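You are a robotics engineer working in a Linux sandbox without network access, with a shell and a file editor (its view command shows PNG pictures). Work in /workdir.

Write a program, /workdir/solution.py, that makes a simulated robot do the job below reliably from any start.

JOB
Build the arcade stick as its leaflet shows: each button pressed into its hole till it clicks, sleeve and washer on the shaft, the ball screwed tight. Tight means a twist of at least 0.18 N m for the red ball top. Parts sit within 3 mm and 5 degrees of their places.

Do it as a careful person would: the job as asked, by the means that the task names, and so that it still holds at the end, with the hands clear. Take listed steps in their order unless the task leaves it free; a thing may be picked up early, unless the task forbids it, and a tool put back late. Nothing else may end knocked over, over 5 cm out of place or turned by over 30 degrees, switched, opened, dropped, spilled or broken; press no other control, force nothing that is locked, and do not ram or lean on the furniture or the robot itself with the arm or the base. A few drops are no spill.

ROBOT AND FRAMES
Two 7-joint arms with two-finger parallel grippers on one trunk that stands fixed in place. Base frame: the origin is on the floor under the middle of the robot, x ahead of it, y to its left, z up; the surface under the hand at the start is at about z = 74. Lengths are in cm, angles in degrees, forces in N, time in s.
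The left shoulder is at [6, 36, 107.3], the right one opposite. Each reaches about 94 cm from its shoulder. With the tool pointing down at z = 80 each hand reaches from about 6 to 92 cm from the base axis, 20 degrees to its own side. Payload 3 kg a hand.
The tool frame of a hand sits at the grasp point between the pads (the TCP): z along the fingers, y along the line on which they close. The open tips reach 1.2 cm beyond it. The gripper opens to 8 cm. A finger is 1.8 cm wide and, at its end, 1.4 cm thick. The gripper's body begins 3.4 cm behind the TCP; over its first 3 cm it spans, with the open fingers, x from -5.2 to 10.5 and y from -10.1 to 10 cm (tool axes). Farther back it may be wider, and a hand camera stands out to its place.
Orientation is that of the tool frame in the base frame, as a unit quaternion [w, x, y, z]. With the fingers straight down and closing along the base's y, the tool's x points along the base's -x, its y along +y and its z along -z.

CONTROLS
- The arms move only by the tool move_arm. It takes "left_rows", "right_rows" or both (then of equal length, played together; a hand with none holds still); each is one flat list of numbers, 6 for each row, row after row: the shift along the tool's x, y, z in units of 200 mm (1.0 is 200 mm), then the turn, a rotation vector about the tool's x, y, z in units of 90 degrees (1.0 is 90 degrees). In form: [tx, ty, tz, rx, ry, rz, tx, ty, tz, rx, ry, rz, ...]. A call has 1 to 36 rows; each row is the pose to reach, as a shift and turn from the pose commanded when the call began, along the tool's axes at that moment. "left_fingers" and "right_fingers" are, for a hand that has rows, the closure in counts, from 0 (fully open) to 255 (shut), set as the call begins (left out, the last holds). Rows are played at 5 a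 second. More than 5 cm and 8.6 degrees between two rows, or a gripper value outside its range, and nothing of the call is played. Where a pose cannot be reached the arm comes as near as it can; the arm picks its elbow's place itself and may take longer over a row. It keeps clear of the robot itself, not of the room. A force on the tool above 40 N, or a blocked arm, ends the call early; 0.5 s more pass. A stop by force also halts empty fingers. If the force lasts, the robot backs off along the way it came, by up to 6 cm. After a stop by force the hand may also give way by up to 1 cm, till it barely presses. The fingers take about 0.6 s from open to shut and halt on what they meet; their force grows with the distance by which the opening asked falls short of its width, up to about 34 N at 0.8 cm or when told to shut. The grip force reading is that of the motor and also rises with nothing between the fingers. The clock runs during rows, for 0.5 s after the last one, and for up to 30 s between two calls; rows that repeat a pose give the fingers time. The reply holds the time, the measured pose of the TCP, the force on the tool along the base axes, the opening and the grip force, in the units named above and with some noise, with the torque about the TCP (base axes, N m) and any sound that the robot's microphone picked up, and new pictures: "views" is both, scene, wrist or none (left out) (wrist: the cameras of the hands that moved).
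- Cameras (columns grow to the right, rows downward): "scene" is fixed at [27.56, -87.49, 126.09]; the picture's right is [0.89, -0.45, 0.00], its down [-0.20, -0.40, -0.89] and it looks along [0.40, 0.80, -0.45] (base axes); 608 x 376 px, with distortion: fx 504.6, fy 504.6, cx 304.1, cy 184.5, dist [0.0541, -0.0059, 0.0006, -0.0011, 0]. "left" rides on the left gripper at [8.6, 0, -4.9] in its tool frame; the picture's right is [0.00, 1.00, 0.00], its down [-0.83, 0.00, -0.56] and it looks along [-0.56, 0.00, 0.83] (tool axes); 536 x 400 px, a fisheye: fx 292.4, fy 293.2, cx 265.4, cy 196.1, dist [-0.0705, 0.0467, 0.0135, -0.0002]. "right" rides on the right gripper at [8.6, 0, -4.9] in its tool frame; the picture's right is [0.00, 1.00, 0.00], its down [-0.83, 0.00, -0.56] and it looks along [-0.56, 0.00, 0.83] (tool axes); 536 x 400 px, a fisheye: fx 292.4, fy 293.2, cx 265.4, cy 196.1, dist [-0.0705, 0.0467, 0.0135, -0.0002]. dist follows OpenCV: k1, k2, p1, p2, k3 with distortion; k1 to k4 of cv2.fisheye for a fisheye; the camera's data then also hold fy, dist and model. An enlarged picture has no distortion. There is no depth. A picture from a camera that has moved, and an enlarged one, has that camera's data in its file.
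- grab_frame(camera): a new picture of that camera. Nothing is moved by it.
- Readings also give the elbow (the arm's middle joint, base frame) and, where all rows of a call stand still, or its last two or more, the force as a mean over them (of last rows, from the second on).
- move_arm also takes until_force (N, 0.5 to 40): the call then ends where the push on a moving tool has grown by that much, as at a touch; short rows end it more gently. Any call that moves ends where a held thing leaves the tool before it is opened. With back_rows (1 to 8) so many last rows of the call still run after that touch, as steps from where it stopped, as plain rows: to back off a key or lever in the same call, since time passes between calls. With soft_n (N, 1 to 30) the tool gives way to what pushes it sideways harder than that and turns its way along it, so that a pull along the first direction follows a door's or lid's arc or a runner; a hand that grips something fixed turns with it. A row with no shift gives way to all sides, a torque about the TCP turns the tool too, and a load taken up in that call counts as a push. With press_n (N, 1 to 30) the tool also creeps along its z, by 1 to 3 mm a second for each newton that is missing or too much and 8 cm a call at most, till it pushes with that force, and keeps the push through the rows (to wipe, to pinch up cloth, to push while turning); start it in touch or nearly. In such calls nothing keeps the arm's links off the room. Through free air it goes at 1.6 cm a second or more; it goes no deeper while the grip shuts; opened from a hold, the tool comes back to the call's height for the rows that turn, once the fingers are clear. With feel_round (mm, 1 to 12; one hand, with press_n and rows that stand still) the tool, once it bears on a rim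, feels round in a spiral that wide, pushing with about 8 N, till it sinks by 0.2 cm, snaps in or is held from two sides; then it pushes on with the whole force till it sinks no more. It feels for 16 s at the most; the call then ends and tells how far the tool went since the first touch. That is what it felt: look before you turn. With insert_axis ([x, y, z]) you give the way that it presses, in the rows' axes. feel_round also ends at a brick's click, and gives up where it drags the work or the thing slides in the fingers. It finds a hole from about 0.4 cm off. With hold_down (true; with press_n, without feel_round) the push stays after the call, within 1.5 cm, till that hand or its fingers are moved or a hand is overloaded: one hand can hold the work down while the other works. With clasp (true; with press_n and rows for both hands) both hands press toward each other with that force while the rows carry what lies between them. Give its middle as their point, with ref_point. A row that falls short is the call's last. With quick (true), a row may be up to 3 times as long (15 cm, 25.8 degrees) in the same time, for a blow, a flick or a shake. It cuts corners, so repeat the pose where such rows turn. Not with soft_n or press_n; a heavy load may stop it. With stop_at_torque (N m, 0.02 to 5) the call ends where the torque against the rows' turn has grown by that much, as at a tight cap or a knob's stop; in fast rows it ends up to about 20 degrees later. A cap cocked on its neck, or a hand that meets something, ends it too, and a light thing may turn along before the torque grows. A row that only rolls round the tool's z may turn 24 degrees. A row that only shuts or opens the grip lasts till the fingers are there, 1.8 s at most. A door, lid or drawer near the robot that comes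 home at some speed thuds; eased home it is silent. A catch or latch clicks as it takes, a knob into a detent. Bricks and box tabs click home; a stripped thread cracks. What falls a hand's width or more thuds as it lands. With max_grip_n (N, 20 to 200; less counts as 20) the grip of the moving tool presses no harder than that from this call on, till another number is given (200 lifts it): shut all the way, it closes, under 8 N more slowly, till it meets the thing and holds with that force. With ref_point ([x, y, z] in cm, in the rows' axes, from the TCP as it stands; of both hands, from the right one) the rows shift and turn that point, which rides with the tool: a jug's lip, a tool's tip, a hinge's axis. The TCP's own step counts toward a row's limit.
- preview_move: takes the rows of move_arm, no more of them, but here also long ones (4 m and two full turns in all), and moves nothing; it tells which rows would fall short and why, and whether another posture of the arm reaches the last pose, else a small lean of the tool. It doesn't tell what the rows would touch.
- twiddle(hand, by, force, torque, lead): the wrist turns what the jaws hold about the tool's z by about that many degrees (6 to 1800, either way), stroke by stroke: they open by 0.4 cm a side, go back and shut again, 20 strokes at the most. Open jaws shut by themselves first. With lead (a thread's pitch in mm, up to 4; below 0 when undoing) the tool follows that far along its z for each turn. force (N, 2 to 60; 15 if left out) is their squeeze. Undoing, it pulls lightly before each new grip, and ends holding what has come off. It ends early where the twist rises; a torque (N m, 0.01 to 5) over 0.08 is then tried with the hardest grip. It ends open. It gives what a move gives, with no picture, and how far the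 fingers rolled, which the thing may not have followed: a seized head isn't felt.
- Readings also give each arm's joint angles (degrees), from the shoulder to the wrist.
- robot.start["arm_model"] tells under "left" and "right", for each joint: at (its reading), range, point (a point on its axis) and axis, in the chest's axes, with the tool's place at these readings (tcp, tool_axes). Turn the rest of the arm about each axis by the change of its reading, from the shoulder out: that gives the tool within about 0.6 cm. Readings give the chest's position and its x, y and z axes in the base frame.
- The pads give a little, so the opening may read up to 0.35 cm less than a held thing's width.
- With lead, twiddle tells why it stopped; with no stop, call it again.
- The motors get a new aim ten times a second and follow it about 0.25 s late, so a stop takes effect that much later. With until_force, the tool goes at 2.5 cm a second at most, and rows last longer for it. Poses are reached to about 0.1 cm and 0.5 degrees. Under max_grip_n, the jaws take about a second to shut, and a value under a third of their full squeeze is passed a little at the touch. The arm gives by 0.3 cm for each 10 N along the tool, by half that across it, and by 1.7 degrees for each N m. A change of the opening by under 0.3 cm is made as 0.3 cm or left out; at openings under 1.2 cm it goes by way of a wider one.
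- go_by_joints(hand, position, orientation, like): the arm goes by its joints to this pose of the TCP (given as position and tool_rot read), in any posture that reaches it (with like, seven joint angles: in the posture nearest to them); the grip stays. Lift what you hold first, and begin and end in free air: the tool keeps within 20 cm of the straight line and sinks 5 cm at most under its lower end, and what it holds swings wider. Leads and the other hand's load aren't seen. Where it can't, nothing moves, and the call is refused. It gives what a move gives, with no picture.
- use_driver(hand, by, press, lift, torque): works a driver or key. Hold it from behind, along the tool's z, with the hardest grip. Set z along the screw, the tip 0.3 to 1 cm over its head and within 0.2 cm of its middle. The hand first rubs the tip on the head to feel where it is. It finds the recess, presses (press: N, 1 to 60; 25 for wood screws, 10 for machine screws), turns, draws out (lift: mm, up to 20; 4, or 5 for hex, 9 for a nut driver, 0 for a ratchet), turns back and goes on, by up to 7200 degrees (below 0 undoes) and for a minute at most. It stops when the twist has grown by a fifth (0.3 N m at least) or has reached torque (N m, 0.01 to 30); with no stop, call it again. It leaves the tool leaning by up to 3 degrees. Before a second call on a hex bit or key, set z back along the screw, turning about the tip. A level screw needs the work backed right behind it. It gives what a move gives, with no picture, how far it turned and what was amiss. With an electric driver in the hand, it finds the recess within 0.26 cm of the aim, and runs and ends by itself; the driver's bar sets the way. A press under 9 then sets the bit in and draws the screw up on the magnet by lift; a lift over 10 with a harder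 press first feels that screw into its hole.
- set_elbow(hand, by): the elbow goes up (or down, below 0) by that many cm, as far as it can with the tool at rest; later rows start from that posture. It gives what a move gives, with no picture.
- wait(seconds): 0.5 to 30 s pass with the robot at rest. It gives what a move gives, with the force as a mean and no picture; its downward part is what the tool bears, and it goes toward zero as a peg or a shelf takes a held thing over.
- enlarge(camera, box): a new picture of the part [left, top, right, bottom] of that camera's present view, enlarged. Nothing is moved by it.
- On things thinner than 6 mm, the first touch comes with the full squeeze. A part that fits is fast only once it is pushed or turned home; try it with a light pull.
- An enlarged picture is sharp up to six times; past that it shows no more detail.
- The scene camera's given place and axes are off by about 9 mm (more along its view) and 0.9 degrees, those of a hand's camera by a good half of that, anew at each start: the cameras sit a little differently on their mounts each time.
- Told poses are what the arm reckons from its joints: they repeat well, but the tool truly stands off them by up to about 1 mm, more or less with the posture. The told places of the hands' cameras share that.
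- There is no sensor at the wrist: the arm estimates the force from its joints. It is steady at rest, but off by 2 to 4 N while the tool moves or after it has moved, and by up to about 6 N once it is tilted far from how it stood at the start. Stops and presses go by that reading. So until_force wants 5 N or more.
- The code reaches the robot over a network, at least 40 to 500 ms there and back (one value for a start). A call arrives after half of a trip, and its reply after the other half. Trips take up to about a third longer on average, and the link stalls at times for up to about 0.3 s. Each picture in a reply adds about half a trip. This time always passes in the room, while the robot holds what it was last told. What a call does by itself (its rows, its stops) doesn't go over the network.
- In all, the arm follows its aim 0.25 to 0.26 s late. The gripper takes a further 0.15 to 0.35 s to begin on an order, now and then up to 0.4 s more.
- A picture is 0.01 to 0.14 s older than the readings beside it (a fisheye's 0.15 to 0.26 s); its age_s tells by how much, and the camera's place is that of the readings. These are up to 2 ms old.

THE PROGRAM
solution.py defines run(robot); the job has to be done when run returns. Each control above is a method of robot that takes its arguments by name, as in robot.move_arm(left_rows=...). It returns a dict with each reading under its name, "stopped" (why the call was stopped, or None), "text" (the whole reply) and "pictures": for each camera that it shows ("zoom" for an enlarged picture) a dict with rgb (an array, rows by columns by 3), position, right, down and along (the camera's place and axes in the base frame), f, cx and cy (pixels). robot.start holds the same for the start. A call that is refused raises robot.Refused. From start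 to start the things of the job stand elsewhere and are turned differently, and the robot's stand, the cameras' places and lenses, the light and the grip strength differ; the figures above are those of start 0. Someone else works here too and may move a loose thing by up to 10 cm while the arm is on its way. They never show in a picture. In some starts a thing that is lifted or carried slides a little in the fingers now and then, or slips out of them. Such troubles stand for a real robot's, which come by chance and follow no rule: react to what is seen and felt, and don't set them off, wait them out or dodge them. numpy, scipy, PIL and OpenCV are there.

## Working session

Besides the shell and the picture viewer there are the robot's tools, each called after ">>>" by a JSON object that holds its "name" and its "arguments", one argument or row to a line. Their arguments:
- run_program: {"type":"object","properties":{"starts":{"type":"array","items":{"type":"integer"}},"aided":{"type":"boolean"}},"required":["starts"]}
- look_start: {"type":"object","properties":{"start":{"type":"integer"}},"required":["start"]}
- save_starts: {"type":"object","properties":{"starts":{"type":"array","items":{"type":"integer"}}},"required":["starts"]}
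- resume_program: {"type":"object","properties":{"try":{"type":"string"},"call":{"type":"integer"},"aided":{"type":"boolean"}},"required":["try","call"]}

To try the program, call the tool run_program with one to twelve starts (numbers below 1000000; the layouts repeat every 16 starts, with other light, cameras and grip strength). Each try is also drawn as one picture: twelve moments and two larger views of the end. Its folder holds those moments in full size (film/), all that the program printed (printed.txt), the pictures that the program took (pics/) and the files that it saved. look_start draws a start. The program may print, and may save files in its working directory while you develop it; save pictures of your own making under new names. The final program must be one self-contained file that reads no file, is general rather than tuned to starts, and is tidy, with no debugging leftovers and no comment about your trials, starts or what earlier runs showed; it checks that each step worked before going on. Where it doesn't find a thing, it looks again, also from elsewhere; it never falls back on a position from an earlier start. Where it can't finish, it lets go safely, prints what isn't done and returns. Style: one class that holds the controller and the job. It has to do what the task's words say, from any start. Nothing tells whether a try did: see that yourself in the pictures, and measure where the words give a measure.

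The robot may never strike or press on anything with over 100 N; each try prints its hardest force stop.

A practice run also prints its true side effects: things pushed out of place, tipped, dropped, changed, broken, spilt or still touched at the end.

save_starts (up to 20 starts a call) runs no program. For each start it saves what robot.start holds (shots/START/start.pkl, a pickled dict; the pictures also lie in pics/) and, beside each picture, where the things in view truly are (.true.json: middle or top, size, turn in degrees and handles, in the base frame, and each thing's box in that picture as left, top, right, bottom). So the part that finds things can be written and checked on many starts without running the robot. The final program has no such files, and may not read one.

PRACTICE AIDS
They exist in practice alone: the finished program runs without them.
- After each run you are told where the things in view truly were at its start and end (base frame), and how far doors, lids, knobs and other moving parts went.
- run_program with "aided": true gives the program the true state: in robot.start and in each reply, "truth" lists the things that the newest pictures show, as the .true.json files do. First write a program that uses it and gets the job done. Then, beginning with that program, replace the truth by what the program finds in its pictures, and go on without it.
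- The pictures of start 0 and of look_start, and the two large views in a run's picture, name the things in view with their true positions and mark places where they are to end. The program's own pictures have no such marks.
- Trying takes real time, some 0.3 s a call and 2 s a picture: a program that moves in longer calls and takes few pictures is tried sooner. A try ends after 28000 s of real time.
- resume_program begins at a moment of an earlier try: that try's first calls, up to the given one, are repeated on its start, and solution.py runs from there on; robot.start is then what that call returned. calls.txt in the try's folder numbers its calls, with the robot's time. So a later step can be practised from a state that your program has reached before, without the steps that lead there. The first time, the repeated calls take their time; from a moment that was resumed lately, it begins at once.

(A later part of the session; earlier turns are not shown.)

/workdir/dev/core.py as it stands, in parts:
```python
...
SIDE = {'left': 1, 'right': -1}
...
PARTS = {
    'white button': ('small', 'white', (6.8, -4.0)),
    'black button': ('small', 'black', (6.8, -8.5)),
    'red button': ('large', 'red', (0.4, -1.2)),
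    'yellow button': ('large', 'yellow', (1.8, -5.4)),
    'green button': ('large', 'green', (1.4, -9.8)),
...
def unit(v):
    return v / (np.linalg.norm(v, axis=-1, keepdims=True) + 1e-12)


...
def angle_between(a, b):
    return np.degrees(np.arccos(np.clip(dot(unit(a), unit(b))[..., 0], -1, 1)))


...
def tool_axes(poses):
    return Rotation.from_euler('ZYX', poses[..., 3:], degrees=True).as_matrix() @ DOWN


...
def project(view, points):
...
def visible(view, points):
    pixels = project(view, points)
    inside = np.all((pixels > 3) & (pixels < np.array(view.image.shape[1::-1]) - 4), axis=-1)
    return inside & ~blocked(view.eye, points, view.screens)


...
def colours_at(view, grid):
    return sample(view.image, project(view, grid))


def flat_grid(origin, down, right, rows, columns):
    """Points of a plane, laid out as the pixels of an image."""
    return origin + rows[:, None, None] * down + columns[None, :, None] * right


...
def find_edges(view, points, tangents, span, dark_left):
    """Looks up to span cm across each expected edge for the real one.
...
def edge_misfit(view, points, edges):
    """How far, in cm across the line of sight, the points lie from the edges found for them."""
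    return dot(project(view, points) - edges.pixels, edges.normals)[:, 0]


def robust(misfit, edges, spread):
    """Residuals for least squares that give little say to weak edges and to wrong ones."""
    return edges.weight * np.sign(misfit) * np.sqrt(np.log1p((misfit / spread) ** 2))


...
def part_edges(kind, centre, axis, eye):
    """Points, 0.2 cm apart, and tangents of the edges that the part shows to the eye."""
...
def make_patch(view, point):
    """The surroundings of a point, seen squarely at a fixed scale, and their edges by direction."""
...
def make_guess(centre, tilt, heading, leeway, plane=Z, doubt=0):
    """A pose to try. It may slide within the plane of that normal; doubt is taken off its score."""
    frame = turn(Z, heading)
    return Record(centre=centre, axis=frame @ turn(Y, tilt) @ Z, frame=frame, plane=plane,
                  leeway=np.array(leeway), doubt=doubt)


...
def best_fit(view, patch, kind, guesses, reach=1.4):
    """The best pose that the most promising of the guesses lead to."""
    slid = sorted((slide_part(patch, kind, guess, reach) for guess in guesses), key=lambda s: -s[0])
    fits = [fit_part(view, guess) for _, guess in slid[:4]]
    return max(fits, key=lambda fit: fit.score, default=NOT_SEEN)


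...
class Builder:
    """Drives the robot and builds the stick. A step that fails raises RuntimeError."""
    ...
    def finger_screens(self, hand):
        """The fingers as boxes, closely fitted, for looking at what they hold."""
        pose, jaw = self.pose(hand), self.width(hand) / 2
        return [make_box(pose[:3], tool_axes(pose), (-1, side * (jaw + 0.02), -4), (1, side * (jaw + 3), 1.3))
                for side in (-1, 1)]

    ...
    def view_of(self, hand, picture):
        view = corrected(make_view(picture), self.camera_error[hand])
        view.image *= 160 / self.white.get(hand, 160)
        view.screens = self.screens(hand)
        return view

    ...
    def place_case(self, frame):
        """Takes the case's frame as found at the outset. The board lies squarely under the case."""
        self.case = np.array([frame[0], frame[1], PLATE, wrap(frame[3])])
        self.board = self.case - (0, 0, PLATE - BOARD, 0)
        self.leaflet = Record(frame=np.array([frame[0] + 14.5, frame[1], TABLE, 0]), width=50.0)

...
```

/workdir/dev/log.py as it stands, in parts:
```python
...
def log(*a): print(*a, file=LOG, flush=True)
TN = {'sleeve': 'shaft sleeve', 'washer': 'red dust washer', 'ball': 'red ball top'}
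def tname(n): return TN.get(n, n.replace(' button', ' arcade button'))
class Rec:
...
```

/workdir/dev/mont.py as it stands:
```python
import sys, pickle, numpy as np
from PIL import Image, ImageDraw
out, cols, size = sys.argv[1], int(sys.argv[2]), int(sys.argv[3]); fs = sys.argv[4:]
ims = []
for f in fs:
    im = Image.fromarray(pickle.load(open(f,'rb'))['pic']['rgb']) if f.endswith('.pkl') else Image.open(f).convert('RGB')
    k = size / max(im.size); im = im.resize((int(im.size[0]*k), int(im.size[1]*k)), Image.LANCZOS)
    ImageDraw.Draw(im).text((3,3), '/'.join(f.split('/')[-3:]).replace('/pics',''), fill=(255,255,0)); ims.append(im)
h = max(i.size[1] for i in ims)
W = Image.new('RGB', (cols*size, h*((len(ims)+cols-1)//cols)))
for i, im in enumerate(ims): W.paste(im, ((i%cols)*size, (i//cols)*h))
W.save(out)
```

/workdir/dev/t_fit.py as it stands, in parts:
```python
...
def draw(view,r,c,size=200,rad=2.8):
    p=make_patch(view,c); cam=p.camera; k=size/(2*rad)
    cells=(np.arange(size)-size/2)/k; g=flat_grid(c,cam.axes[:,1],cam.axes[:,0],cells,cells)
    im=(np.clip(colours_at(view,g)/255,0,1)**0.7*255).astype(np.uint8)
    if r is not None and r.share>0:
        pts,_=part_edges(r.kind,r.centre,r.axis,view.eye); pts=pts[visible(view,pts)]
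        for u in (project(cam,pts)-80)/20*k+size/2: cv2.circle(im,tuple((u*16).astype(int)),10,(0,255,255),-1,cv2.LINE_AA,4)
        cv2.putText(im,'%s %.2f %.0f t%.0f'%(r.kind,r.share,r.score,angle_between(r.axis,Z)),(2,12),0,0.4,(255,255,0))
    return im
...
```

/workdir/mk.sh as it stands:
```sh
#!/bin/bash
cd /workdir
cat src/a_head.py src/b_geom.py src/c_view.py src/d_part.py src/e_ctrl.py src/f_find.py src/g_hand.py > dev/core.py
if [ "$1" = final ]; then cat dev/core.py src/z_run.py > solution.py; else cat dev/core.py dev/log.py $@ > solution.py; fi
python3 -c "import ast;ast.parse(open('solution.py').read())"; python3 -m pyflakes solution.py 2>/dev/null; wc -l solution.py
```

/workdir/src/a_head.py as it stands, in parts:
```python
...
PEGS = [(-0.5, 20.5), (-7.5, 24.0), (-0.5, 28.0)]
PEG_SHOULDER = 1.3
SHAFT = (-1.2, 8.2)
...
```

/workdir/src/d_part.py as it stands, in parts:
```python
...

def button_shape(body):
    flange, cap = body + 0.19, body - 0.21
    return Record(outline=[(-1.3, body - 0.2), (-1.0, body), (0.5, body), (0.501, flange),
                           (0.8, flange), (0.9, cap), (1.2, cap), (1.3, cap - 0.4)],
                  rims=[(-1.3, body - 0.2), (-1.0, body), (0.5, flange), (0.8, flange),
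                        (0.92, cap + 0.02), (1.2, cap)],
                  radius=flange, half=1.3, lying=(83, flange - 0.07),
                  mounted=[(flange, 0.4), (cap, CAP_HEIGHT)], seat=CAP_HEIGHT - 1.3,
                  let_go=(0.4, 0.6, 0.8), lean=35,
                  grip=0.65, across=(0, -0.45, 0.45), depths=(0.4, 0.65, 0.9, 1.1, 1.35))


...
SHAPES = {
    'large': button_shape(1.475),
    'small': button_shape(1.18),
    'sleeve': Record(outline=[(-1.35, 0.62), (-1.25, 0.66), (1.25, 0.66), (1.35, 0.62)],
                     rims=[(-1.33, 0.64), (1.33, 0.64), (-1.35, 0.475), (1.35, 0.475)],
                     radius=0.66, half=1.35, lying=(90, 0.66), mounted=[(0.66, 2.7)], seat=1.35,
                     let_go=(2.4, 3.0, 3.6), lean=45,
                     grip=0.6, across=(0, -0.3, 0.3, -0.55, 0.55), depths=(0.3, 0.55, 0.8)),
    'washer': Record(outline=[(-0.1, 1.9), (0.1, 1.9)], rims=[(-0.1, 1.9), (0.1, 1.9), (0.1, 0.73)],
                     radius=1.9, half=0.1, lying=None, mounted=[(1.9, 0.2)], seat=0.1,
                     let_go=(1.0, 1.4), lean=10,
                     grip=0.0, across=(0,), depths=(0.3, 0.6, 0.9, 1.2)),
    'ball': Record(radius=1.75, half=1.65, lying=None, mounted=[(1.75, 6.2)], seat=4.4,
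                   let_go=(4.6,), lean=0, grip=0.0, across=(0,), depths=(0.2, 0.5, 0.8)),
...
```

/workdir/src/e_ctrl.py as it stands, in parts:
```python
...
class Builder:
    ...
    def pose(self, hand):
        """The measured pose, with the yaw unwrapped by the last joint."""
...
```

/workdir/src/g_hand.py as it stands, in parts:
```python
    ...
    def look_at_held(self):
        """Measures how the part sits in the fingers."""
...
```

```bash
cd /workdir && cut -c1-190 runs/013_start6/log.txt | head -150
```

```text
22 #14 p3 calibrate [67.    5.97 80.2   0.16] ERR [ 0.   -0.03]
52 #31 p8 calibrate [67.04  6.05 80.2   0.29] ERR [0.04 0.05]
56 #34 p9 measure_leaflet namespace(frame=array([84.16,  8.25, 74.  ,  2.29]), width=44.0)
59 #38 p11 identify sleeve [77.63 31.94 76.55] share 0.84 score 36 tilt 0 hd 84 ERR [-0.07  0.04 -0.05] tilt 0/0
59 #39 p12 identify white button [50.92 29.55 75.23] share 0.46 score 24 tilt 0 hd 2 ERR [-0.08 -0.05 -0.07] tilt 0/0
59 #39 p12 scan left 2
65 #43 p14 identify black button [80.99 38.04 75.19] share 0.64 score 47 tilt 0 hd 39 ERR [-0.01  0.14 -0.11] tilt 0/0
65 #44 p15 identify ball [58.99 34.04 76.75] share 0.91 score 33 tilt 0 hd -109 ERR [-0.01  0.04 -0.15] tilt 0/0
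65 #45 p16 identify washer [66.48 34.08 76.37] share 0.95 score 73 tilt 0 hd -18 ERR [-0.02  0.08 -0.13] tilt 0/0
65 #45 p16 scan left 5
71 #48 p17 scan left 5
79 #54 p19 identify green button [ 56.76 -21.33  76.4 ] share 0.79 score 77 tilt 0 hd 55 ERR [-0.04 -0.03 -0.1 ] tilt 0/0
79 #55 p20 identify orange button [ 51.4  -24.68  75.15] share 0.71 score 68 tilt 0 hd 124 ERR [-0.1  -0.08 -0.15] tilt 0/0
79 #56 p21 identify purple button [ 59.23 -12.61  76.34] share 0.79 score 77 tilt 0 hd -65 ERR [-0.07 -0.01 -0.16] tilt 0/0
79 #57 p22 identify yellow button [ 59.18 -31.6   75.1 ] share 0.71 score 69 tilt 0 hd -34 ERR [-0.02 -0.1  -0.2 ] tilt 0/0
79 #57 p22 scan right 9
86 #61 p24 identify blue button [ 79.98 -15.32  75.16] share 0.60 score 51 tilt 0 hd 76 ERR [-0.12  0.08 -0.14] tilt 0/0
86 #62 p25 identify red button [ 68.85 -28.73  75.14] share 0.69 score 64 tilt 0 hd 116 ERR [-0.15 -0.03 -0.16] tilt 0/0
86 #62 p25 scan right 11
96 #67 p26 scan left 11
96 #68 p27 identify white button [51.06 29.65 75.16] share 0.67 score 51 tilt 0 hd -48 ERR [ 0.06  0.05 -0.14] tilt 0/0
103 #71 p27 lower left goal [51.06 29.65 76.21 10.    0.    0.  ] short -0.01 F [-0.5 -0.2  0.2]
107 #73 p27 pick left [51.09 29.62 79.17 10.21 -0.02  0.23] white button sure True c [0.04 0.   1.04] a [ 0.  0. -1.] w 2.57 ERR [ 0.05  0.02 -0.17] tilt 0/1
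110 #76 p28 track_case [67.02  6.01 80.05  0.28] ERR [0.02 0.01]
113 #79 p29 look_at_held white button sure True c [-0.07  0.06  1.13] a [-0.01 -0.01 -1.  ] w 2.57 ERR [ 0.23  0.05 -0.27] tilt 1/1
118 #82 p29 lower left goal [73.77  1.98 81.58 10.   -0.58 -0.3 ] short -0.05 F [ 0.9  0.  -0.4]
121 #84 p29 mount True
124 #87 p30 scan left 11
124 #88 p31 identify white button [74.02  2.07 79.42] share 0.74 score 50 tilt 1 hd 42 ERR [ 0.22  0.07 -0.38] tilt 1/0
   #91 stopped: None ['heard: snap'] [73.86  1.95 82.21] [-7.8  2.2 15.7] 0.0
130 #91 p31 lower left goal [73.84  2.04 81.2   0.    0.    0.  ] short 1.01 F [-7.8  2.2 15.7]
131 #92 p31 press 
131 #92 p31 fit ======= white button cpu 19
136 #95 p32 scan left 10
136 #96 p33 identify black button [81.09 37.94 75.15] share 0.63 score 46 tilt 0 hd -15 ERR [ 0.09  0.04 -0.15] tilt 0/0
143 #99 p33 lower left goal [81.09 37.94 76.2   0.    0.    0.  ] short 0.02 F [-0.9 -0.6  0.2]
146 #101 p33 pick left [81.12 37.92 79.21  0.    0.46  0.11] black button sure True c [0.02 0.   1.07] a [ 0.01  0.   -1.  ] w 2.56 ERR [ 0.09  0.02 -0.16] tilt 0/0
150 #104 p34 track_case [66.98  6.03 80.06  0.28] ERR [-0.02  0.03]
153 #107 p35 look_at_held black button sure True c [-0.14  0.12  1.22] a [-0.01 -0.   -1.  ] w 2.56 ERR [ 0.17 -0.16 -0.32] tilt 1/0
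157 #110 p35 lower left goal [ 73.64  -2.36  81.68 -60.    -0.75  -0.12] short 0.21 F [ 3.4 -4.2  2.1]
161 #112 p35 mount True
163 #115 p36 scan left 10
163 #116 p37 identify black button [73.95 -2.57 79.46] share 0.79 score 56 tilt 1 hd -67 ERR [ 0.15 -0.07 -0.34] tilt 1/0
   #119 stopped: None ['heard: snap'] [73.86 -2.42 82.21] [-6.9  2.9 16.2] 0.0
170 #119 p37 lower left goal [ 73.83  -2.44  81.21 -60.     0.     0.  ] short 1.00 F [-6.9  2.9 16.2]
171 #120 p37 press 
171 #120 p37 fit ======= black button cpu 22
181 #125 p38 scan right 9
181 #126 p39 identify red button [ 68.96 -28.66  75.21] share 0.70 score 67 tilt 0 hd 134 ERR [-0.04  0.04 -0.09] tilt 0/0
187 #129 p39 lower right goal [ 68.96 -28.66  76.26  90.     0.     0.  ] short 0.04 F [0.1 0.8 1.6]
191 #131 p39 pick right [ 68.9  -28.66  79.28  90.    -0.08   0.24] red button sure True c [0.01 0.   1.1 ] a [-0.    0.01 -1.  ] w 3.15 ERR [-0.   -0.07 -0.12] tilt 0/0
194 #134 p40 track_case [67.01  5.96 80.22  0.11] ERR [ 0.01 -0.04]
197 #137 p41 look_at_held red button sure True c [-0.04  0.03  0.99] a [-0.01 -0.   -1.  ] w 3.15 ERR [0.03 0.04 0.02] tilt 1/1
201 #140 p41 lower right goal [67.44  4.71 81.81 90.   -0.64 -0.  ] short 0.03 F [-0.8  2.8  1.3]
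205 #142 p41 mount True
207 #145 p42 scan right 9
207 #146 p43 identify red button [67.37  4.82 79.72] share 0.67 score 52 tilt 1 hd 128 ERR [-0.03  0.02 -0.08] tilt 1/0
   #149 stopped: None ['heard: snap'] [67.45  4.84 82.21] [-4.7 -2.1 17.7] 0.0
214 #149 p43 lower right goal [ 67.41   4.76  81.37 100.     0.     0.  ] short 0.84 F [-4.7 -2.1 17.7]
215 #150 p43 press 
215 #150 p43 fit ======= red button cpu 25
221 #153 p44 scan right 8
221 #154 p45 identify yellow button [ 59.14 -31.44  75.16] share 0.76 score 77 tilt 0 hd 133 ERR [-0.06  0.06 -0.14] tilt 0/0
226 #157 p45 lower right goal [ 59.14 -31.43  76.21 100.     0.     0.  ] short 0.05 F [-0.2  1.5  0.9]
230 #159 p45 pick right [ 59.16 -31.42  79.19  99.66   0.24   0.1 ] yellow button sure True c [-0.   0.   1.1] a [-0.    0.01 -1.  ] w 3.17 ERR [-0.04  0.08 -0.21] tilt 0/0
234 #162 p46 track_case [67.01  5.96 80.24  0.18] ERR [ 0.01 -0.04]
236 #165 p47 look_at_held yellow button sure True c [-0.01  0.11  0.95] a [-0. -0. -1.] w 3.17 ERR [-0.07 -0.02 -0.01] tilt 1/0
240 #168 p47 lower right goal [ 68.91   0.64  81.79 140.    -0.15  -0.03] short -0.04 F [-2.5 -0.5 -0.2]
244 #170 p47 mount True
246 #173 p48 scan right 8
246 #174 p49 identify yellow button [68.71  0.61 79.66] share 0.75 score 63 tilt 1 hd 142 ERR [-0.09  0.01 -0.14] tilt 1/0
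   #177 stopped: None ['heard: snap'] [68.9   0.57 82.24] [-4.1 -2.4 18.4] 0.0
252 #177 p49 lower right goal [ 68.83   0.56  81.39 130.     0.     0.  ] short 0.85 F [-4.1 -2.4 18.4]
254 #178 p49 press 
254 #178 p49 fit ======= yellow button cpu 29
259 #181 p50 scan right 7
259 #182 p51 identify green button [ 56.7  -21.34  76.35] share 0.74 score 73 tilt 0 hd 147 ERR [-0.1  -0.04 -0.15] tilt 0/0
264 #185 p51 lower right goal [ 56.7  -21.34  77.4  160.     0.     0.  ] short 0.01 F [0.5 0.4 2. ]
268 #187 p51 pick right [ 56.66 -21.33  80.41 159.85  -0.25  -0.07] green button sure True c [-0.04  0.    1.1 ] a [-0.01 -0.   -1.  ] w 3.17 ERR [-0.18  0.09 -0.19] tilt 0/0
272 #190 p52 track_case [66.98  5.95 80.22  0.15] ERR [-0.02 -0.05]
275 #193 p53 look_at_held green button sure True c [0.11 0.02 0.95] a [ 0.   -0.03 -1.  ] w 3.17 ERR [-0.02  0.03 -0.06] tilt 2/0
279 #196 p53 lower right goal [68.45 -3.74 81.96 60.    0.09 -1.73] short 0.05 F [1.5 3.2 2.1]
282 #198 p53 mount True
285 #201 p54 scan right 7
285 #202 p55 identify green button [68.37 -3.78 79.74] share 0.69 score 54 tilt 2 hd -3 ERR [-0.03  0.02 -0.06] tilt 2/0
   #205 stopped: None ['heard: snap'] [68.47 -3.8  82.25] [-4.8 -1.7 17.1] 0.0
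291 #205 p55 lower right goal [68.41 -3.84 81.37 60.    0.    0.  ] short 0.88 F [-4.8 -1.7 17.1]
292 #206 p55 press 
292 #206 p55 fit ======= green button cpu 32
298 #209 p56 scan right 6
298 #210 p57 identify blue button [ 80.22 -15.38  75.18] share 0.74 score 73 tilt 0 hd 13 ERR [ 0.12  0.02 -0.12] tilt 0/0
304 #213 p57 lower right goal [ 80.22 -15.38  76.23   0.     0.     0.  ] short -0.00 F [-0.7  1.3  1.2]
307 #215 p57 pick right [ 80.2  -15.38  79.3    0.     0.34   0.11] blue button sure True c [-0.01 -0.    1.06] a [ 0.  0. -1.] w 3.17 ERR [ 0.11 -0.08 -0.16] tilt 0/0
310 #218 p58 track_case [67.03  5.98 80.23  0.15] ERR [ 0.03 -0.02]
313 #221 p59 look_at_held blue button sure True c [ 0.01 -0.02  1.02] a [ 0.02 -0.01 -1.  ] w 3.17 ERR [ 0.11 -0.06 -0.05] tilt 1/0
317 #224 p59 lower right goal [62.66  5.4  81.85  0.    1.37 -0.43] short -0.08 F [-0.9  1.4  1.7]
321 #226 p59 mount True
323 #229 p60 scan right 6
323 #230 p61 identify blue button [62.7   5.42 79.7 ] share 0.78 score 68 tilt 1 hd 35 ERR [ 0.1   0.02 -0.1 ] tilt 1/0
   #233 stopped: None ['heard: snap'] [62.62  5.39 82.24] [-5.2 -2.6 18. ] 0.0
329 #233 p61 lower right goal [62.63  5.37 81.38 10.    0.    0.  ] short 0.86 F [-5.2 -2.6 18. ]
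331 #234 p61 press 
331 #234 p61 fit ======= blue button cpu 35
336 #237 p62 scan right 5
336 #238 p63 identify orange button [ 51.62 -24.57  75.16] share 0.76 score 76 tilt 0 hd 91 ERR [ 0.12  0.03 -0.14] tilt 0/0
342 #241 p63 lower right goal [ 51.62 -24.57  76.21   0.     0.     0.  ] short 0.04 F [-0.4  0.4  1.5]
345 #243 p63 pick right [ 51.6  -24.6   79.29  -0.11  -0.23   0.11] orange button sure True c [0.05 0.   1.09] a [-0.  0. -1.] w 3.19 ERR [ 0.06  0.   -0.1 ] tilt 0/0
349 #246 p64 track_case [67.    5.96 80.2   0.16] ERR [ 0.   -0.04]
351 #249 p65 look_at_held orange button sure True c [ 0.01 -0.01  1.05] a [ 0.01  0.   -1.  ] w 3.19 ERR [ 0.1  -0.08 -0.06] tilt 1/0
355 #252 p65 lower right goal [ 64.04   1.15  82.06 -40.     0.82   0.19] short 0.10 F [0.7 0.5 2.5]
358 #254 p65 mount True
361 #257 p66 scan right 5
361 #258 p67 identify orange button [64.14  1.13 79.61] share 0.80 score 70 tilt 0 hd -37 ERR [ 0.14 -0.17 -0.19] tilt 0/0
   #261 stopped: None ['heard: snap'] [63.99  1.15 82.26] [-6.7 -2.6 17.7] 0.0
367 #261 p67 lower right goal [ 64.02   1.16  81.35 -40.     0.     0.  ] short 0.91 F [-6.7 -2.6 17.7]
369 #262 p67 press 
369 #262 p67 fit ======= orange button cpu 39
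375 #265 p68 scan right 4
375 #266 p69 identify purple button [ 59.32 -12.52  76.35] share 0.73 score 72 tilt 0 hd 91 ERR [ 0.02  0.08 -0.15] tilt 0/0
381 #269 p69 lower right goal [ 59.32 -12.52  77.4   80.     0.     0.  ] short -0.02 F [0.  0.7 1.6]
385 #271 p69 pick right [ 59.33 -12.55  80.35  79.77   0.07  -0.09] purple button sure True c [-0.04  0.    1.04] a [-0. -0. -1.] w 3.17 ERR [ 0.04  0.09 -0.19] tilt 0/0
388 #274 p70 track_case [67.01  5.99 80.23  0.16] ERR [ 0.01 -0.01]
390 #277 p71 look_at_held purple button sure True c [-0.02  0.09  0.93] a [-0.   -0.01 -1.  ] w 3.17 ERR [-0.11 -0.05 -0.05] tilt 1/0
395 #280 p71 lower right goal [ 63.71  -3.19  81.77 130.    -0.05  -0.6 ] short 0.01 F [-1.7  1.1  1.6]
398 #282 p71 mount True
401 #285 p72 scan right 4
401 #286 p73 identify purple button [63.57 -3.22 79.79] share 0.69 score 54 tilt 2 hd 169 ERR [-0.03 -0.02 -0.01] tilt 2/0
   #289 stopped: None ['heard: snap'] [63.68 -3.2  82.23] [-6.7 -5.2 20.7] 0.0
408 #289 p73 lower right goal [ 63.64  -3.22  81.38 170.     0.     0.  ] short 0.85 F [-6.7 -5.2 20.7]
409 #290 p73 press 
409 #290 p73 fit ======= purple button cpu 42
419 #295 p74 scan left 3
419 #296 p75 identify sleeve [77.72 32.01 76.51] share 0.87 score 37 tilt 0 hd -51 ERR [ 0.02  0.11 -0.09] tilt 0/0
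426 #299 p75 lower left goal [ 77.73  32.01  77.41 -60.     0.     0.  ] short 0.02 F [-0.8  0.  -0.8]
430 #301 p75 pick left [ 77.74  31.93  80.37 -59.75   0.1   -0.06] sleeve sure True c [0.07 0.   0.92] a [-0. -0. -1.] w 1.19 ERR [ 0.   -0.01 -0.15] tilt 0/1
433 #304 p76 track_case [67.11  6.09 80.04  0.27] ERR [0.11 0.09]
435 #307 p77 look_at_held sleeve sure True c [0.05 0.15 0.93] a [-0.09  0.01 -1.  ] w 1.19 ERR [ 0.08  0.07 -0.12] tilt 5/1
440 #310 p77 lower left goal [ 65.72  14.24  83.38 -60.    -5.38   0.43] short 0.42 F [-4.1  1.4  9. ]
440 #310 mount raised RuntimeError('it does not go in')
444 #314 p78 track_case [67.06  6.09 80.04  0.37] ERR [ 0.06 -0.01]
447 #317 p79 look_at_held sleeve sure True c [0.09 0.16 0.89] a [-0.09  0.01 -1.  ] w 1.19 ERR [ 0.14  0.04 -0.09] tilt 0/5
452 #320 p79 lower left goal [ 65.67  14.18  83.33 -60.    -5.05   0.77] short 0.32 F [-5.1  3.6  7.1]
452 #320 mount raised RuntimeError('it does not go in')
456 #324 p80 track_case [67.    6.1  80.01  0.65] ERR [ 0.1 -0. ]
458 #327 p81 look_at_held sleeve sure True c [0.07 0.18 0.93] a [-0.09  0.02 -1.  ] w 1.19 ERR [ 0.16  0.06 -0.14] tilt 0/5
464 #330 p81 lower left goal [ 65.53  14.2   83.34 -60.    -5.31   0.89] short 0.44 F [-4.9  4.5  8.7]
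464 #330 mount raised RuntimeError('it does not go in')
467 #334 p82 track_case [66.92  6.12 80.02  0.91] ERR [0.02 0.02]
470 #337 p83 look_at_held sleeve sure True c [0.07 0.13 0.92] a [-0.1   0.02 -1.  ] w 1.19 ERR [ 0.14  0.01 -0.15] tilt 1/5
475 #340 p83 lower left goal [ 65.45  14.24  83.35 -60.    -5.58   0.99] short 0.40 F [-3.2  1.5  8.7]
```

```bash
cd /workdir && python3 dev/mont.py pics/m0.png 4 400 runs/013_start6/p0{29,35,41,77,31,43,75,81}_*z.pkl; grep -E "sleeve|lower" runs/013_start6/log.txt | tail -18 | cut -c1-150
```

```text
487 #350 p85 lower left goal [ 65.33  14.25  83.36 -60.    -5.71   1.11] short 0.42 F [-2.7  3.2  8.8]
493 #357 p87 look_at_held sleeve sure True c [0.04 0.12 0.93] a [-0.1   0.02 -0.99] w 1.19 ERR [ 0.08  0.01 -0.16] tilt 0/5
498 #360 p87 lower left goal [ 65.23  14.3   83.34 -60.    -5.7    1.41] short 0.47 F [-2.2  1.4  9.1]
504 #367 p89 look_at_held sleeve sure True c [0.09 0.14 0.94] a [-0.1   0.03 -0.99] w 1.19 ERR [ 0.07  0.05 -0.06] tilt 0/5
510 #370 p89 lower left goal [ 65.14  14.27  83.37 -60.    -5.71   1.48] short 0.44 F [-5.2  2.7  8. ]
516 #377 p91 look_at_held sleeve sure True c [0.09 0.13 0.94] a [-0.1   0.03 -0.99] w 1.19 ERR [ 0.11  0.09 -0.09] tilt 0/5
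521 #380 p91 lower left goal [ 65.11  14.29  83.34 -60.    -5.88   1.48] short 0.44 F [-2.8  0.3  8.8]
528 #387 p93 look_at_held sleeve sure True c [0.07 0.13 0.93] a [-0.1   0.03 -0.99] w 1.19 ERR [ 0.15  0.06 -0.14] tilt 0/5
533 #390 p93 lower left goal [ 65.02  14.35  83.35 -60.    -6.02   1.48] short 0.38 F [-5.6  0.6  9.2]
539 #397 p95 look_at_held sleeve sure True c [0.03 0.14 0.97] a [-0.11  0.03 -0.99] w 1.19 ERR [ 0.11 -0.02 -0.16] tilt 0/5
544 #400 p95 lower left goal [ 64.98  14.35  83.37 -60.    -6.37   1.58] short 0.47 F [-3.8  1.6  8.4]
550 #407 p97 look_at_held sleeve sure True c [0.04 0.14 0.97] a [-0.12  0.03 -0.99] w 1.19 ERR [ 0.11  0.01 -0.13] tilt 1/6
556 #410 p97 lower left goal [ 64.85  14.35  83.38 -60.    -6.6    1.47] short 0.49 F [-2.2  3.2  8. ]
562 #417 p99 look_at_held sleeve sure True c [0.08 0.14 0.94] a [-0.11  0.03 -0.99] w 1.19 ERR [ 0.12  0.07 -0.12] tilt 0/6
567 #420 p99 lower left goal [ 64.8   14.32  83.37 -60.    -6.48   1.49] short 0.32 F [-3.9  4.1  7. ]
569 #421 fit raised RuntimeError('the sleeve could not be fitted')
572 #424 p100 look_at_held sleeve sure True c [0.01 0.1  1.01] a [-0.13  0.02 -0.99] w 1.19 ERR [ 0.15 -0.05 -0.14] tilt 3/3
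577 #427 p100 lower left goal [ 45.93   1.94  76.34 -50.    -5.     0.  ] short -0.02 F [-1.8 -1.   0.7]
```

View /workdir/pics/m0.png

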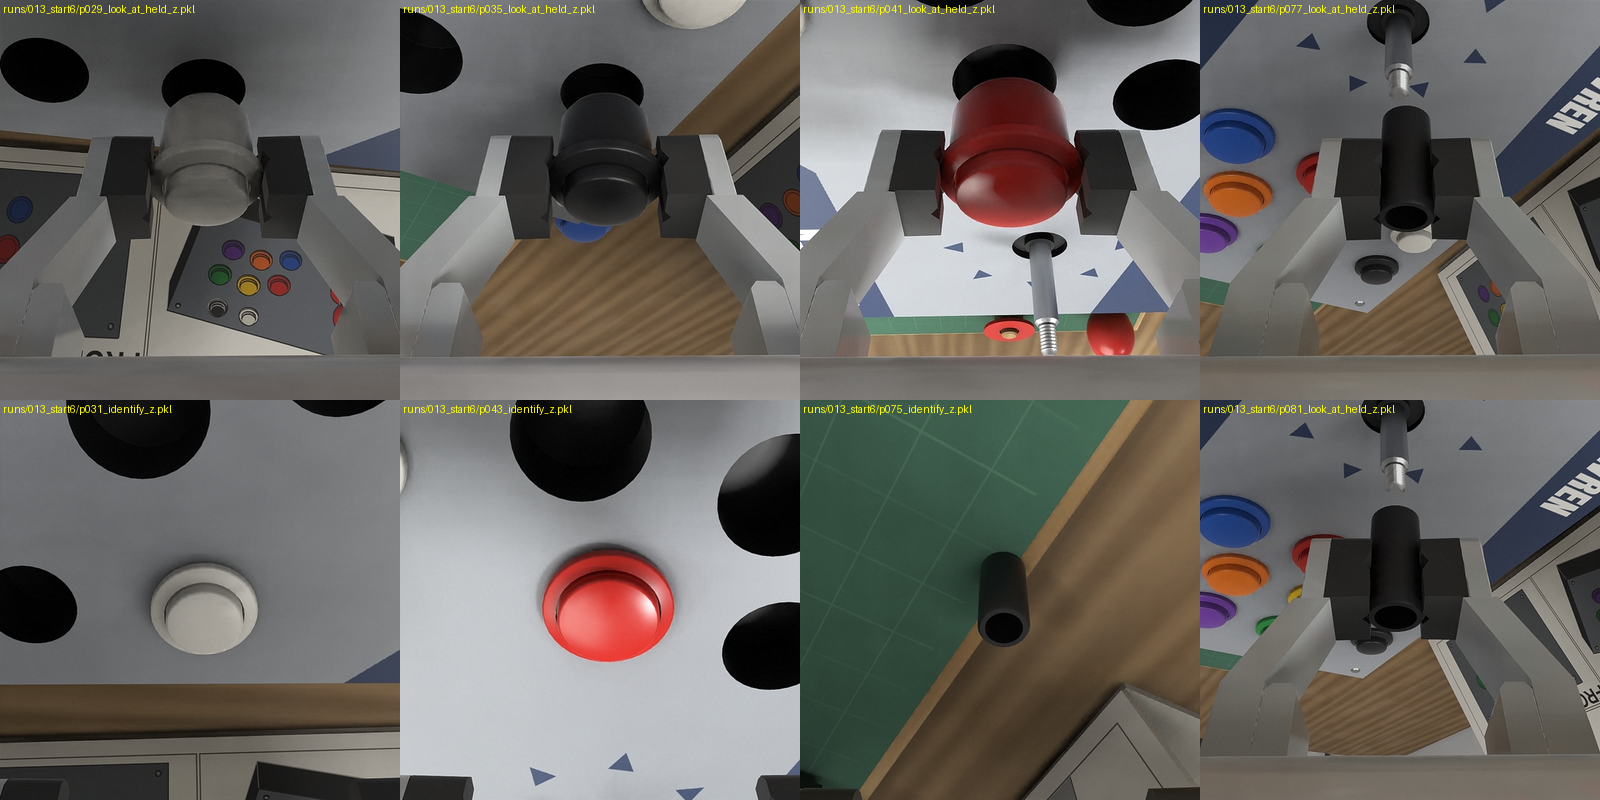

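```bash
cd /workdir && cat > dev/tl.py <<'E'
import pickle,glob,sys,time,warnings; warnings.simplefilter("ignore")
exec(open('dev/core.py').read())
np.set_printoptions(precision=2,suppress=True,linewidth=200)
TN = {'sleeve': 'shaft sleeve', 'washer': 'red dust washer', 'ball': 'red ball top'}
def tname(n): return TN.get(n, n.replace(' button', ' arcade button'))
UN={tname(n):n for n in PARTS}
def load(f):
    d=pickle.load(open(f,'rb')); b=Builder.__new__(Builder); h=d['hand']; b.now=d['now']
    if 'state' in d: vars(b).update(d['state'])
    else:
        b.shoulder={k:np.array([6,36*s,107.3]) for k,s in SIDE.items()}; b.camera_error={h:d['error']}; b.white={h:d['white']} if d['white'] is not None else {}
        b.place_case(d['case']); b.leaflet.frame[0]+=3; b.loose={}; b.fitted=d['fitted']; b.held=None; b.last_seen={}
    b.awkward=[]
    v=b.view_of(h,d['pic'])
    if d['tag']=='look_at_held': v.screens=b.finger_screens(h)
    d['T']={UN[t['name']]:t for t in d['truth'] or [] if t['name'] in UN}
    return d,b,v
def draw(view,r,c,size=200,rad=2.8,txt=''):
    p=make_patch(view,c); cam=p.camera; k=size/(2*rad)
    cells=(np.arange(size)-size/2)/k; g=flat_grid(c,cam.axes[:,1],cam.axes[:,0],cells,cells)
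    im=(np.clip(colours_at(view,g)/255,0,1)**0.6*255).astype(np.uint8)
    if r is not None and r.share>0:
        pts,_=part_edges(r.kind,r.centre,r.axis,view.eye); pts=pts[visible(view,pts)]
        for u in (project(cam,pts)-80)/20*k+size/2: cv2.circle(im,tuple((u*16).astype(int)),12,(0,255,255),-1,cv2.LINE_AA,4)
        txt+=' %s %.2f %.0f t%.0f'%(r.kind,r.share,r.score,angle_between(r.axis,Z))
    cv2.putText(im,txt,(2,12),0,0.4,(255,255,0))
    return im
def sheet(ims,cols,out='pics/m0.png'):
    ims=ims+[np.zeros_like(ims[0])]*(-len(ims)%cols)
    cv2.imwrite(out,np.vstack([np.hstack(ims[i:i+cols]) for i in range(0,len(ims),cols)])[...,::-1])
E
cat > dev/t_ov.py <<'E'
exec(open('dev/tl.py').read())
ims=[]
for f,n in [('029_look_at_held','white button'),('041_look_at_held','red button'),('077_look_at_held','sleeve'),('027_identify','white button'),('045_identify','yellow button'),('075_identify','sleeve')]:
    d,b,v=load('runs/013_start6/p%s_z.pkl'%f); T=d['T'][n]; c=np.array(T['centre']); print(n,T['size'])
    g=make_guess(c,0,0,(1,1,1,.3,.3,.3)); r=best_fit(v,make_patch(v,c),PARTS[n][0],[g]); print(r.centre-c)
    ims.append(draw(v,r,c,520,2.1))
sheet(ims,3); print({n:t['size'] for n,t in load('runs/013_start6/p013_scan_w.pkl')[0]['T'].items()})
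E
python3 dev/t_ov.py
```

```text
white button [2.7, 2.7, 2.6]
[ 0.23  0.05 -0.26]
red button [3.3, 3.3, 2.6]
[0.03 0.04 0.02]
sleeve [1.3, 1.3, 2.7]
[ 0.01  0.2  -0.03]
white button [2.7, 2.7, 2.6]
[ 0.13  0.2  -0.44]
yellow button [3.3, 3.3, 2.6]
[-0.07  0.11 -0.22]
sleeve [1.3, 1.3, 2.7]
[ 0.06  0.05 -0.2 ]
{'sleeve': [1.3, 1.3, 2.7], 'washer': [3.8, 3.8, 0.2], 'red button': [3.3, 3.3, 2.6], 'yellow button': [3.3, 3.3, 2.6], 'green button': [3.3, 3.3, 2.6], 'blue button': [3.3, 3.3, 2.6], 'orange button': [3.3, 3.3, 2.6], 'purple button': [3.3, 3.3, 2.6], 'white button': [2.7, 2.7, 2.6], 'black button': [2.7, 2.7, 2.6], 'ball': [3.5, 3.5, 3.3]}
```

View /workdir/pics/m0.png

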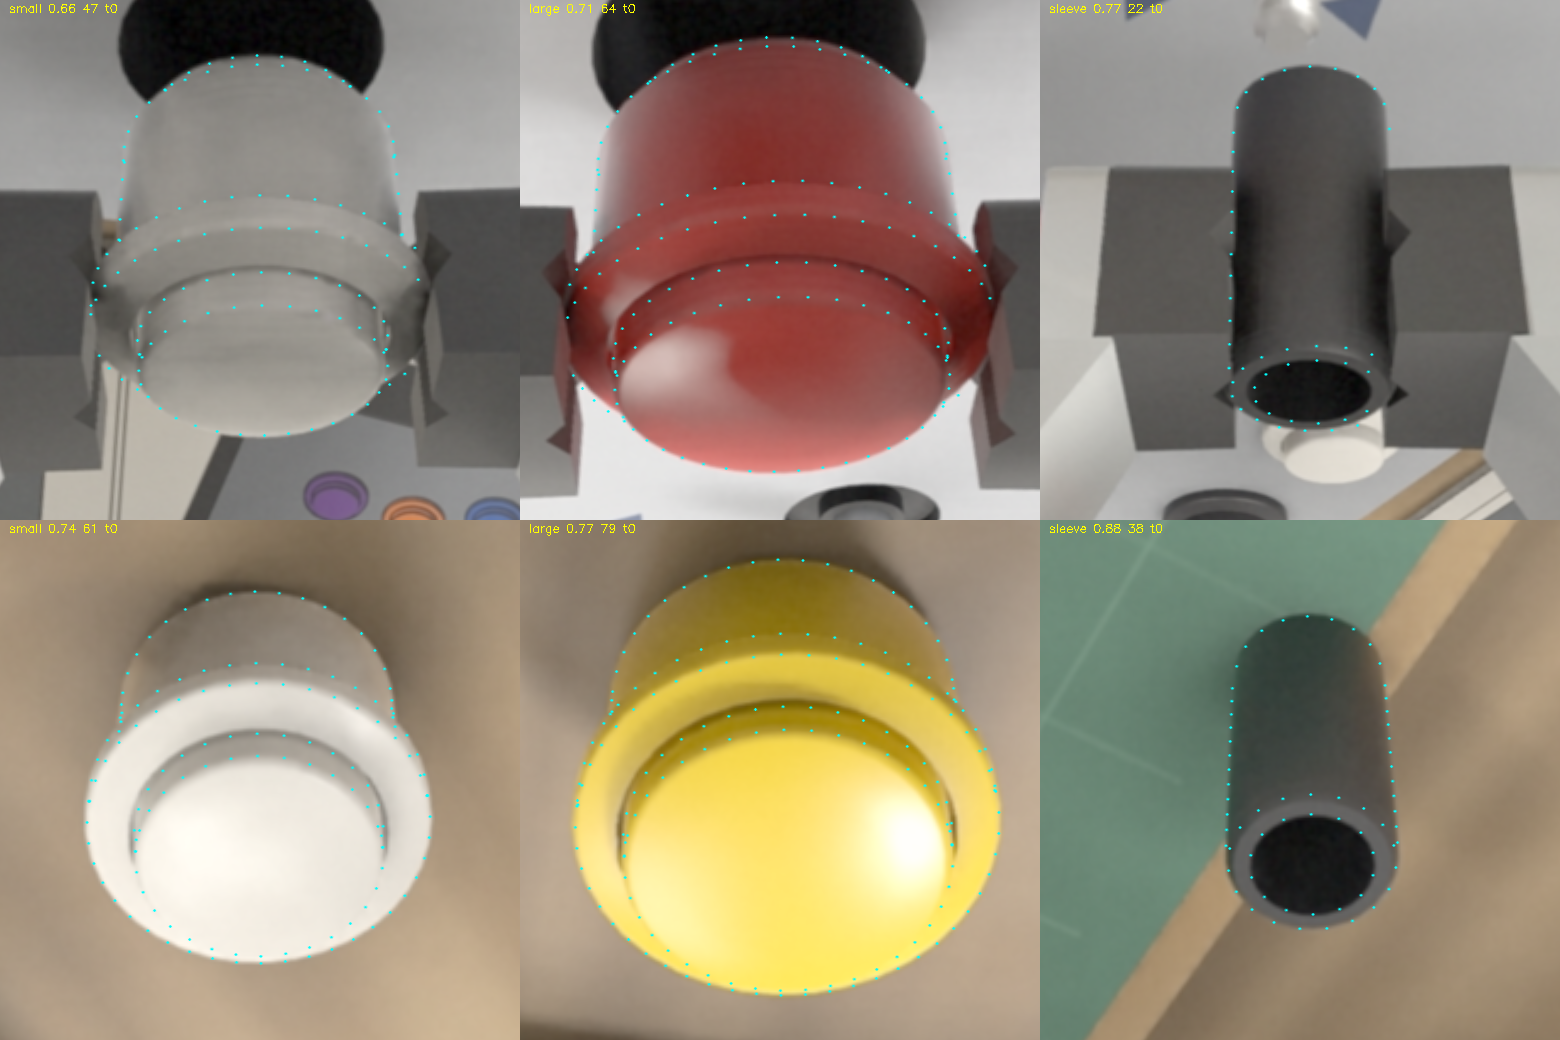

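```bash
cd /workdir && cat > dev/t_dims.py <<'E'
exec(open('dev/tl.py').read())
import re
from scipy.sparse import lil_matrix
def items(pats):
    for f in sorted(sum([glob.glob(p) for p in pats],[])):
        d,b,v=load(f)
        if d['tag']=='look_at_held': n=b.held.name; ax=tool_axes(b.pose(d['hand']))@b.held.axis
        elif d['tag']=='identify':
            c=[n for n,t in d['T'].items() if PARTS[n][1]==d['args'][2] and np.linalg.norm(np.array(t['centre'])-d['args'][1])<2]
            if not c: continue
            n=c[0]
        else: n=UN.get(d['tag'])
        if n not in d['T']: continue
        T=d['T'][n]; c=np.array(T['centre']); k=PARTS[n][0]
        if np.linalg.norm(c-v.eye)>20 or (5<T['tilt']<80 and k!='ball'): continue
        if T['tilt']>60 and T['tilt']<120 and k!='ball': gs=[make_guess(c,T['tilt'],h,(.2,.2,.2,.5,.5,15)) for h in range(0,360,15)]
        else: gs=[make_guess(c,T['tilt'] if T['tilt']>170 else 0,0,(.3,.3,.3,.5,.5,.5) if T['tilt']<3 or T['tilt']>170 else (.3,.3,.3,5,5,5))]
        if k=='sleeve' and d['tag']=='look_at_held' and T['tilt']>2: continue
        r=best_fit(v,make_patch(v,c),k,gs,0.6)
        if r.share>0.5: yield k,v,r,c,T['tilt'],d['tag']
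def model(k,centre,axis,eye):
    """points with derivative directions: returns points,tangents,index,outward"""
    sh=SHAPES[k]; P,Tg=part_edges(k,centre,axis,eye); h=(P-centre)@axis; out=P-centre-h[:,None]*axis; r=np.linalg.norm(out,axis=1)
    if k=='ball': return P,Tg,np.zeros(len(P),int),unit(P-centre)
    R=np.array(sh.rims); dist=np.hypot(h[:,None]-R[:,0],r[:,None]-R[:,1]); idx=np.where((dist.min(1)<1e-4)&(np.abs(Tg@axis)<.01),dist.argmin(1),len(R))
    return P,Tg,idx,unit(out)
data=list(items(sys.argv[1:]))
for k in SHAPES:
    D=[x for x in data if x[0]==k]; nr=1 if k=='ball' else len(SHAPES[k].rims)+1
    obs=[]
    for _,v,r,c,tilt,tag in D:
        P,Tg,idx,out=model(k,r.centre,r.axis,v.eye); s=visible(v,P); e=find_edges(v,P[s],Tg[s],0.08,False); obs.append((v,r,c,P[s],idx[s],out[s],e,tilt))
    def res(x,full=False):
        dh,dr=x[:nr],x[nr:2*nr]; R=[]; M=[]
        for i,(v,r,c,P,idx,out,e,tilt) in enumerate(obs):
            q=x[2*nr+6*i:2*nr+6*i+6]; Q=P+dh[idx][:,None]*r.axis+dr[idx][:,None]*out-r.centre
            Q=r.centre+q[:3]+Q+np.cross(np.radians(q[3:]),Q); m=edge_misfit(v,Q,e); M.append(m)
            dc=r.centre+q[:3]-c
            R+= [robust(m,e,0.025),dc/(0.08 if k!='ball' else np.array([.08,.08,1])),q[3:]/0.5]
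        return M if full else np.concatenate(R+[x[:2*nr]/0.05])
    n=2*nr+6*len(obs); S=lil_matrix((len(res(np.zeros(n))),n)); a=0
    for i,o in enumerate(obs): m=len(o[3])+6; S[a:a+m,:2*nr]=1; S[a:a+m,2*nr+6*i:2*nr+6*i+6]=1; a+=m
    S[a:,:2*nr]=1
    x=least_squares(res,np.zeros(n),jac_sparsity=S,max_nfev=30,x_scale='jac').x; M=res(x,True)
    I=np.concatenate([o[4] for o in obs]); M=np.concatenate(M); W=np.concatenate([o[6].weight for o in obs])
    print(k,len(obs))
    for j in range(nr):
        base=SHAPES[k].rims[j] if j<nr-1 else (0,0); m=I==j
        if m.any(): print('  rim',j,'h %.3f r %.3f'%(base[0]+x[j],base[1]+x[nr+j]),'n',m.sum(),'w %.2f'%W[m].mean(),'mad %.3f'%np.median(np.abs(M[m])))
    if k=='ball': print([(o[7],round(o[1].centre[2]+x[2*nr+6*i+2]-o[2][2],2),o[2][2]) for i,o in enumerate(obs)])
E
python3 dev/t_dims.py 'runs/01[123]_*/p*_z.pkl'
```

```text
large 67
  rim 0 h -1.290 r 1.275 n 524 w 0.97 mad 0.003
  rim 1 h -1.011 r 1.467 n 1457 w 0.87 mad 0.006
  rim 2 h 0.515 r 1.654 n 1705 w 0.92 mad 0.009
  rim 3 h 0.734 r 1.644 n 2918 w 0.97 mad 0.005
  rim 4 h 0.863 r 1.311 n 1275 w 0.97 mad 0.013
  rim 5 h 1.197 r 1.236 n 2325 w 0.95 mad 0.013
  rim 6 h -0.002 r -0.006 n 702 w 0.96 mad 0.007
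small 34
  rim 0 h -1.273 r 0.967 n 138 w 0.88 mad 0.004
  rim 1 h -0.986 r 1.155 n 440 w 0.90 mad 0.007
  rim 2 h 0.514 r 1.343 n 721 w 0.94 mad 0.009
  rim 3 h 0.734 r 1.340 n 1307 w 0.98 mad 0.006
  rim 4 h 0.807 r 0.979 n 564 w 0.97 mad 0.018
  rim 5 h 1.200 r 0.938 n 900 w 0.93 mad 0.016
  rim 6 h 0.009 r -0.026 n 280 w 0.96 mad 0.010
sleeve 11
  rim 0 h -1.398 r 0.631 n 115 w 0.97 mad 0.006
  rim 1 h 1.335 r 0.609 n 180 w 0.95 mad 0.010
  rim 2 h -1.404 r 0.570 n 28 w 0.98 mad 0.010
  rim 3 h 1.345 r 0.465 n 125 w 0.99 mad 0.004
  rim 4 h -0.004 r -0.013 n 253 w 0.98 mad 0.004
washer 7
  rim 0 h -0.051 r 1.897 n 203 w 0.99 mad 0.017
  rim 1 h 0.059 r 1.904 n 406 w 0.99 mad 0.002
  rim 2 h 0.065 r 0.726 n 154 w 0.99 mad 0.006
ball 21
  rim 0 h -0.001 r -0.009 n 1113 w 0.97 mad 0.006
[(154, np.float64(-0.05), np.float64(75.7)), (154, np.float64(-0.08), np.float64(75.7)), (154, np.float64(-0.12), np.float64(75.7)), (0, np.float64(-0.07), np.float64(75.7)), (0, np.float64(-0.14), np.float64(75.7)), (0, np.float64(-0.14), np.float64(75.7)), (103, np.float64(-0.01), np.float64(75.7)), (103, np.float64(-0.01), np.float64(75.7)), (103, np.float64(-0.05), np.float64(75.7)), (0, np.float64(-0.11), np.float64(75.7)), (0, np.float64(-0.15), np.float64(75.7)), (0, np.float64(-0.1), np.float64(75.7)), (0, np.float64(-0.16), np.float64(75.7)), (0, np.float64(-0.14), np.float64(75.7)), (0, np.float64(-0.19), np.float64(75.7)), (0, np.float64(0.01), np.float64(76.9)), (0, np.float64(-0.05), np.float64(76.9)), (0, np.float64(-0.08), np.float64(76.9)), (80, np.float64(-0.01), np.float64(75.7)), (80, np.float64(-0.01), np.float64(75.7)), (80, np.float64(0.03), np.float64(75.7))]
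```

```bash
cd /workdir && python3 - <<'E'
p='src/d_part.py'; s=open(p).read()
a=s.index('def button_shape'); b=s.index("                  radius=flange")
s=s[:a]+'''def button_shape(body):
    flange, cap = body + 0.183, body - 0.226
    return Record(outline=[(-1.29, body - 0.19), (-1.0, body), (0.51, body), (0.511, flange),
                           (0.74, flange), (0.85, cap), (1.2, cap), (1.3, cap - 0.4)],
                  rims=[(-1.29, body - 0.19), (-1.0, body), (0.511, flange), (0.74, flange),
                        (0.85, cap + 0.06), (1.2, cap)],
'''+s[b:]
s=s.replace("button_shape(1.475)","button_shape(1.467)").replace("button_shape(1.18)","button_shape(1.162)")
s=s.replace("outline=[(-1.35, 0.62), (-1.25, 0.66), (1.25, 0.66), (1.35, 0.62)]","outline=[(-1.36, 0.62), (-1.25, 0.647), (1.25, 0.647), (1.36, 0.62)]")
s=s.replace("rims=[(-1.33, 0.64), (1.33, 0.64), (-1.35, 0.475), (1.35, 0.475)]","rims=[(-1.355, 0.62), (1.355, 0.62), (-1.36, 0.465), (1.36, 0.465)]")
s=s.replace("radius=0.66, half=1.35, lying=(90, 0.66), mounted=[(0.66, 2.7)]","radius=0.65, half=1.35, lying=(90, 0.65), mounted=[(0.65, 2.7)]")
s=s.replace("outline=[(-0.1, 1.9), (0.1, 1.9)], rims=[(-0.1, 1.9), (0.1, 1.9), (0.1, 0.73)]","outline=[(-0.07, 1.9), (0.07, 1.9)],\n                     rims=[(-0.07, 1.9), (0.07, 1.9), (0.07, 0.726), (-0.07, 0.726)]").replace("radius=1.9, half=0.1,","radius=1.9, half=0.07,")
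s=s.replace("Record(radius=1.75, half=1.65,","Record(radius=1.742, half=1.58,")
open(p,'w').write(s)
E
sed -i 's/PEG_SHOULDER = 1.3/PEG_SHOULDER = 1.25/' src/a_head.py; ./mk.sh; cat > dev/t_held.py <<'E'
exec(open('dev/tl.py').read())
ims=[]
for f in sorted(sum([glob.glob(p) for p in sys.argv[1:]],[])):
    d,b,v=load(f); h=d['hand']; b.close_up=lambda *a: v; n=b.held.name; c0=b.held.centre.copy(); b.look_at_held(); p=b.pose(h); A=tool_axes(p); H=b.held
    T=d['T'].get(n); print(f[9:-20],n[:6],H.sure,'c',H.centre,'d',H.centre-c0,'tilt %.1f'%angle_between(A@H.axis,Z),T and (T['tilt'],(p[:3]+A@H.centre-T['centre'])@A))
E
python3 dev/t_held.py 'runs/013*/p0[2-7]*held_z.pkl' 'runs/013*/p08[1-3]*held_z.pkl'
```

```text
1487 solution.py
start6/p02 white  True c [0.06 0.05 1.02] d [ 0.02  0.05 -0.02] tilt 0.6 (1, array([-0.1 ,  0.  ,  0.16]))
start6/p03 black  True c [0.01 0.11 1.1 ] d [-0.01  0.11  0.03] tilt 1.1 (0, array([-0.07,  0.06,  0.2 ]))
start6/p04 red bu True c [0.02 0.03 0.94] d [ 0.01  0.03 -0.17] tilt 0.9 (1, array([ 0.03, -0.03, -0.07]))
start6/p04 yellow True c [0.06 0.1  0.89] d [ 0.06  0.1  -0.21] tilt 0.4 (0, array([ 0.03,  0.06, -0.05]))
start6/p05 green  True c [0.16 0.02 0.89] d [ 0.2   0.02 -0.21] tilt 0.8 (0, array([0.04, 0.03, 0.  ]))
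start6/p05 blue b True c [ 0.06 -0.02  0.96] d [ 0.07 -0.02 -0.1 ] tilt 0.4 (0, array([-0.05, -0.06, -0.01]))
start6/p06 orange True c [ 0.07 -0.01  0.99] d [ 0.02 -0.01 -0.1 ] tilt 0.3 (0, array([-0.07,  0.  ,  0.  ]))
start6/p07 purple True c [0.05 0.08 0.87] d [ 0.09  0.08 -0.17] tilt 0.3 (0, array([ 0.03,  0.11, -0.01]))
start6/p07 sleeve True c [0.03 0.13 0.96] d [-0.04  0.13  0.04] tilt 4.2 (1, array([0.  , 0.1 , 0.15]))
start6/p07 sleeve True c [0.02 0.15 0.95] d [-0.02 -0.    0.02] tilt 0.9 (5, array([-0.1 ,  0.12,  0.16]))
start6/p08 sleeve True c [0.06 0.16 0.95] d [-0.04 -0.    0.06] tilt 0.5 (5, array([-0.02,  0.15,  0.16]))
start6/p08 sleeve True c [0.01 0.11 0.98] d [-0.06 -0.06  0.05] tilt 0.9 (5, array([-0.11,  0.11,  0.22]))
```

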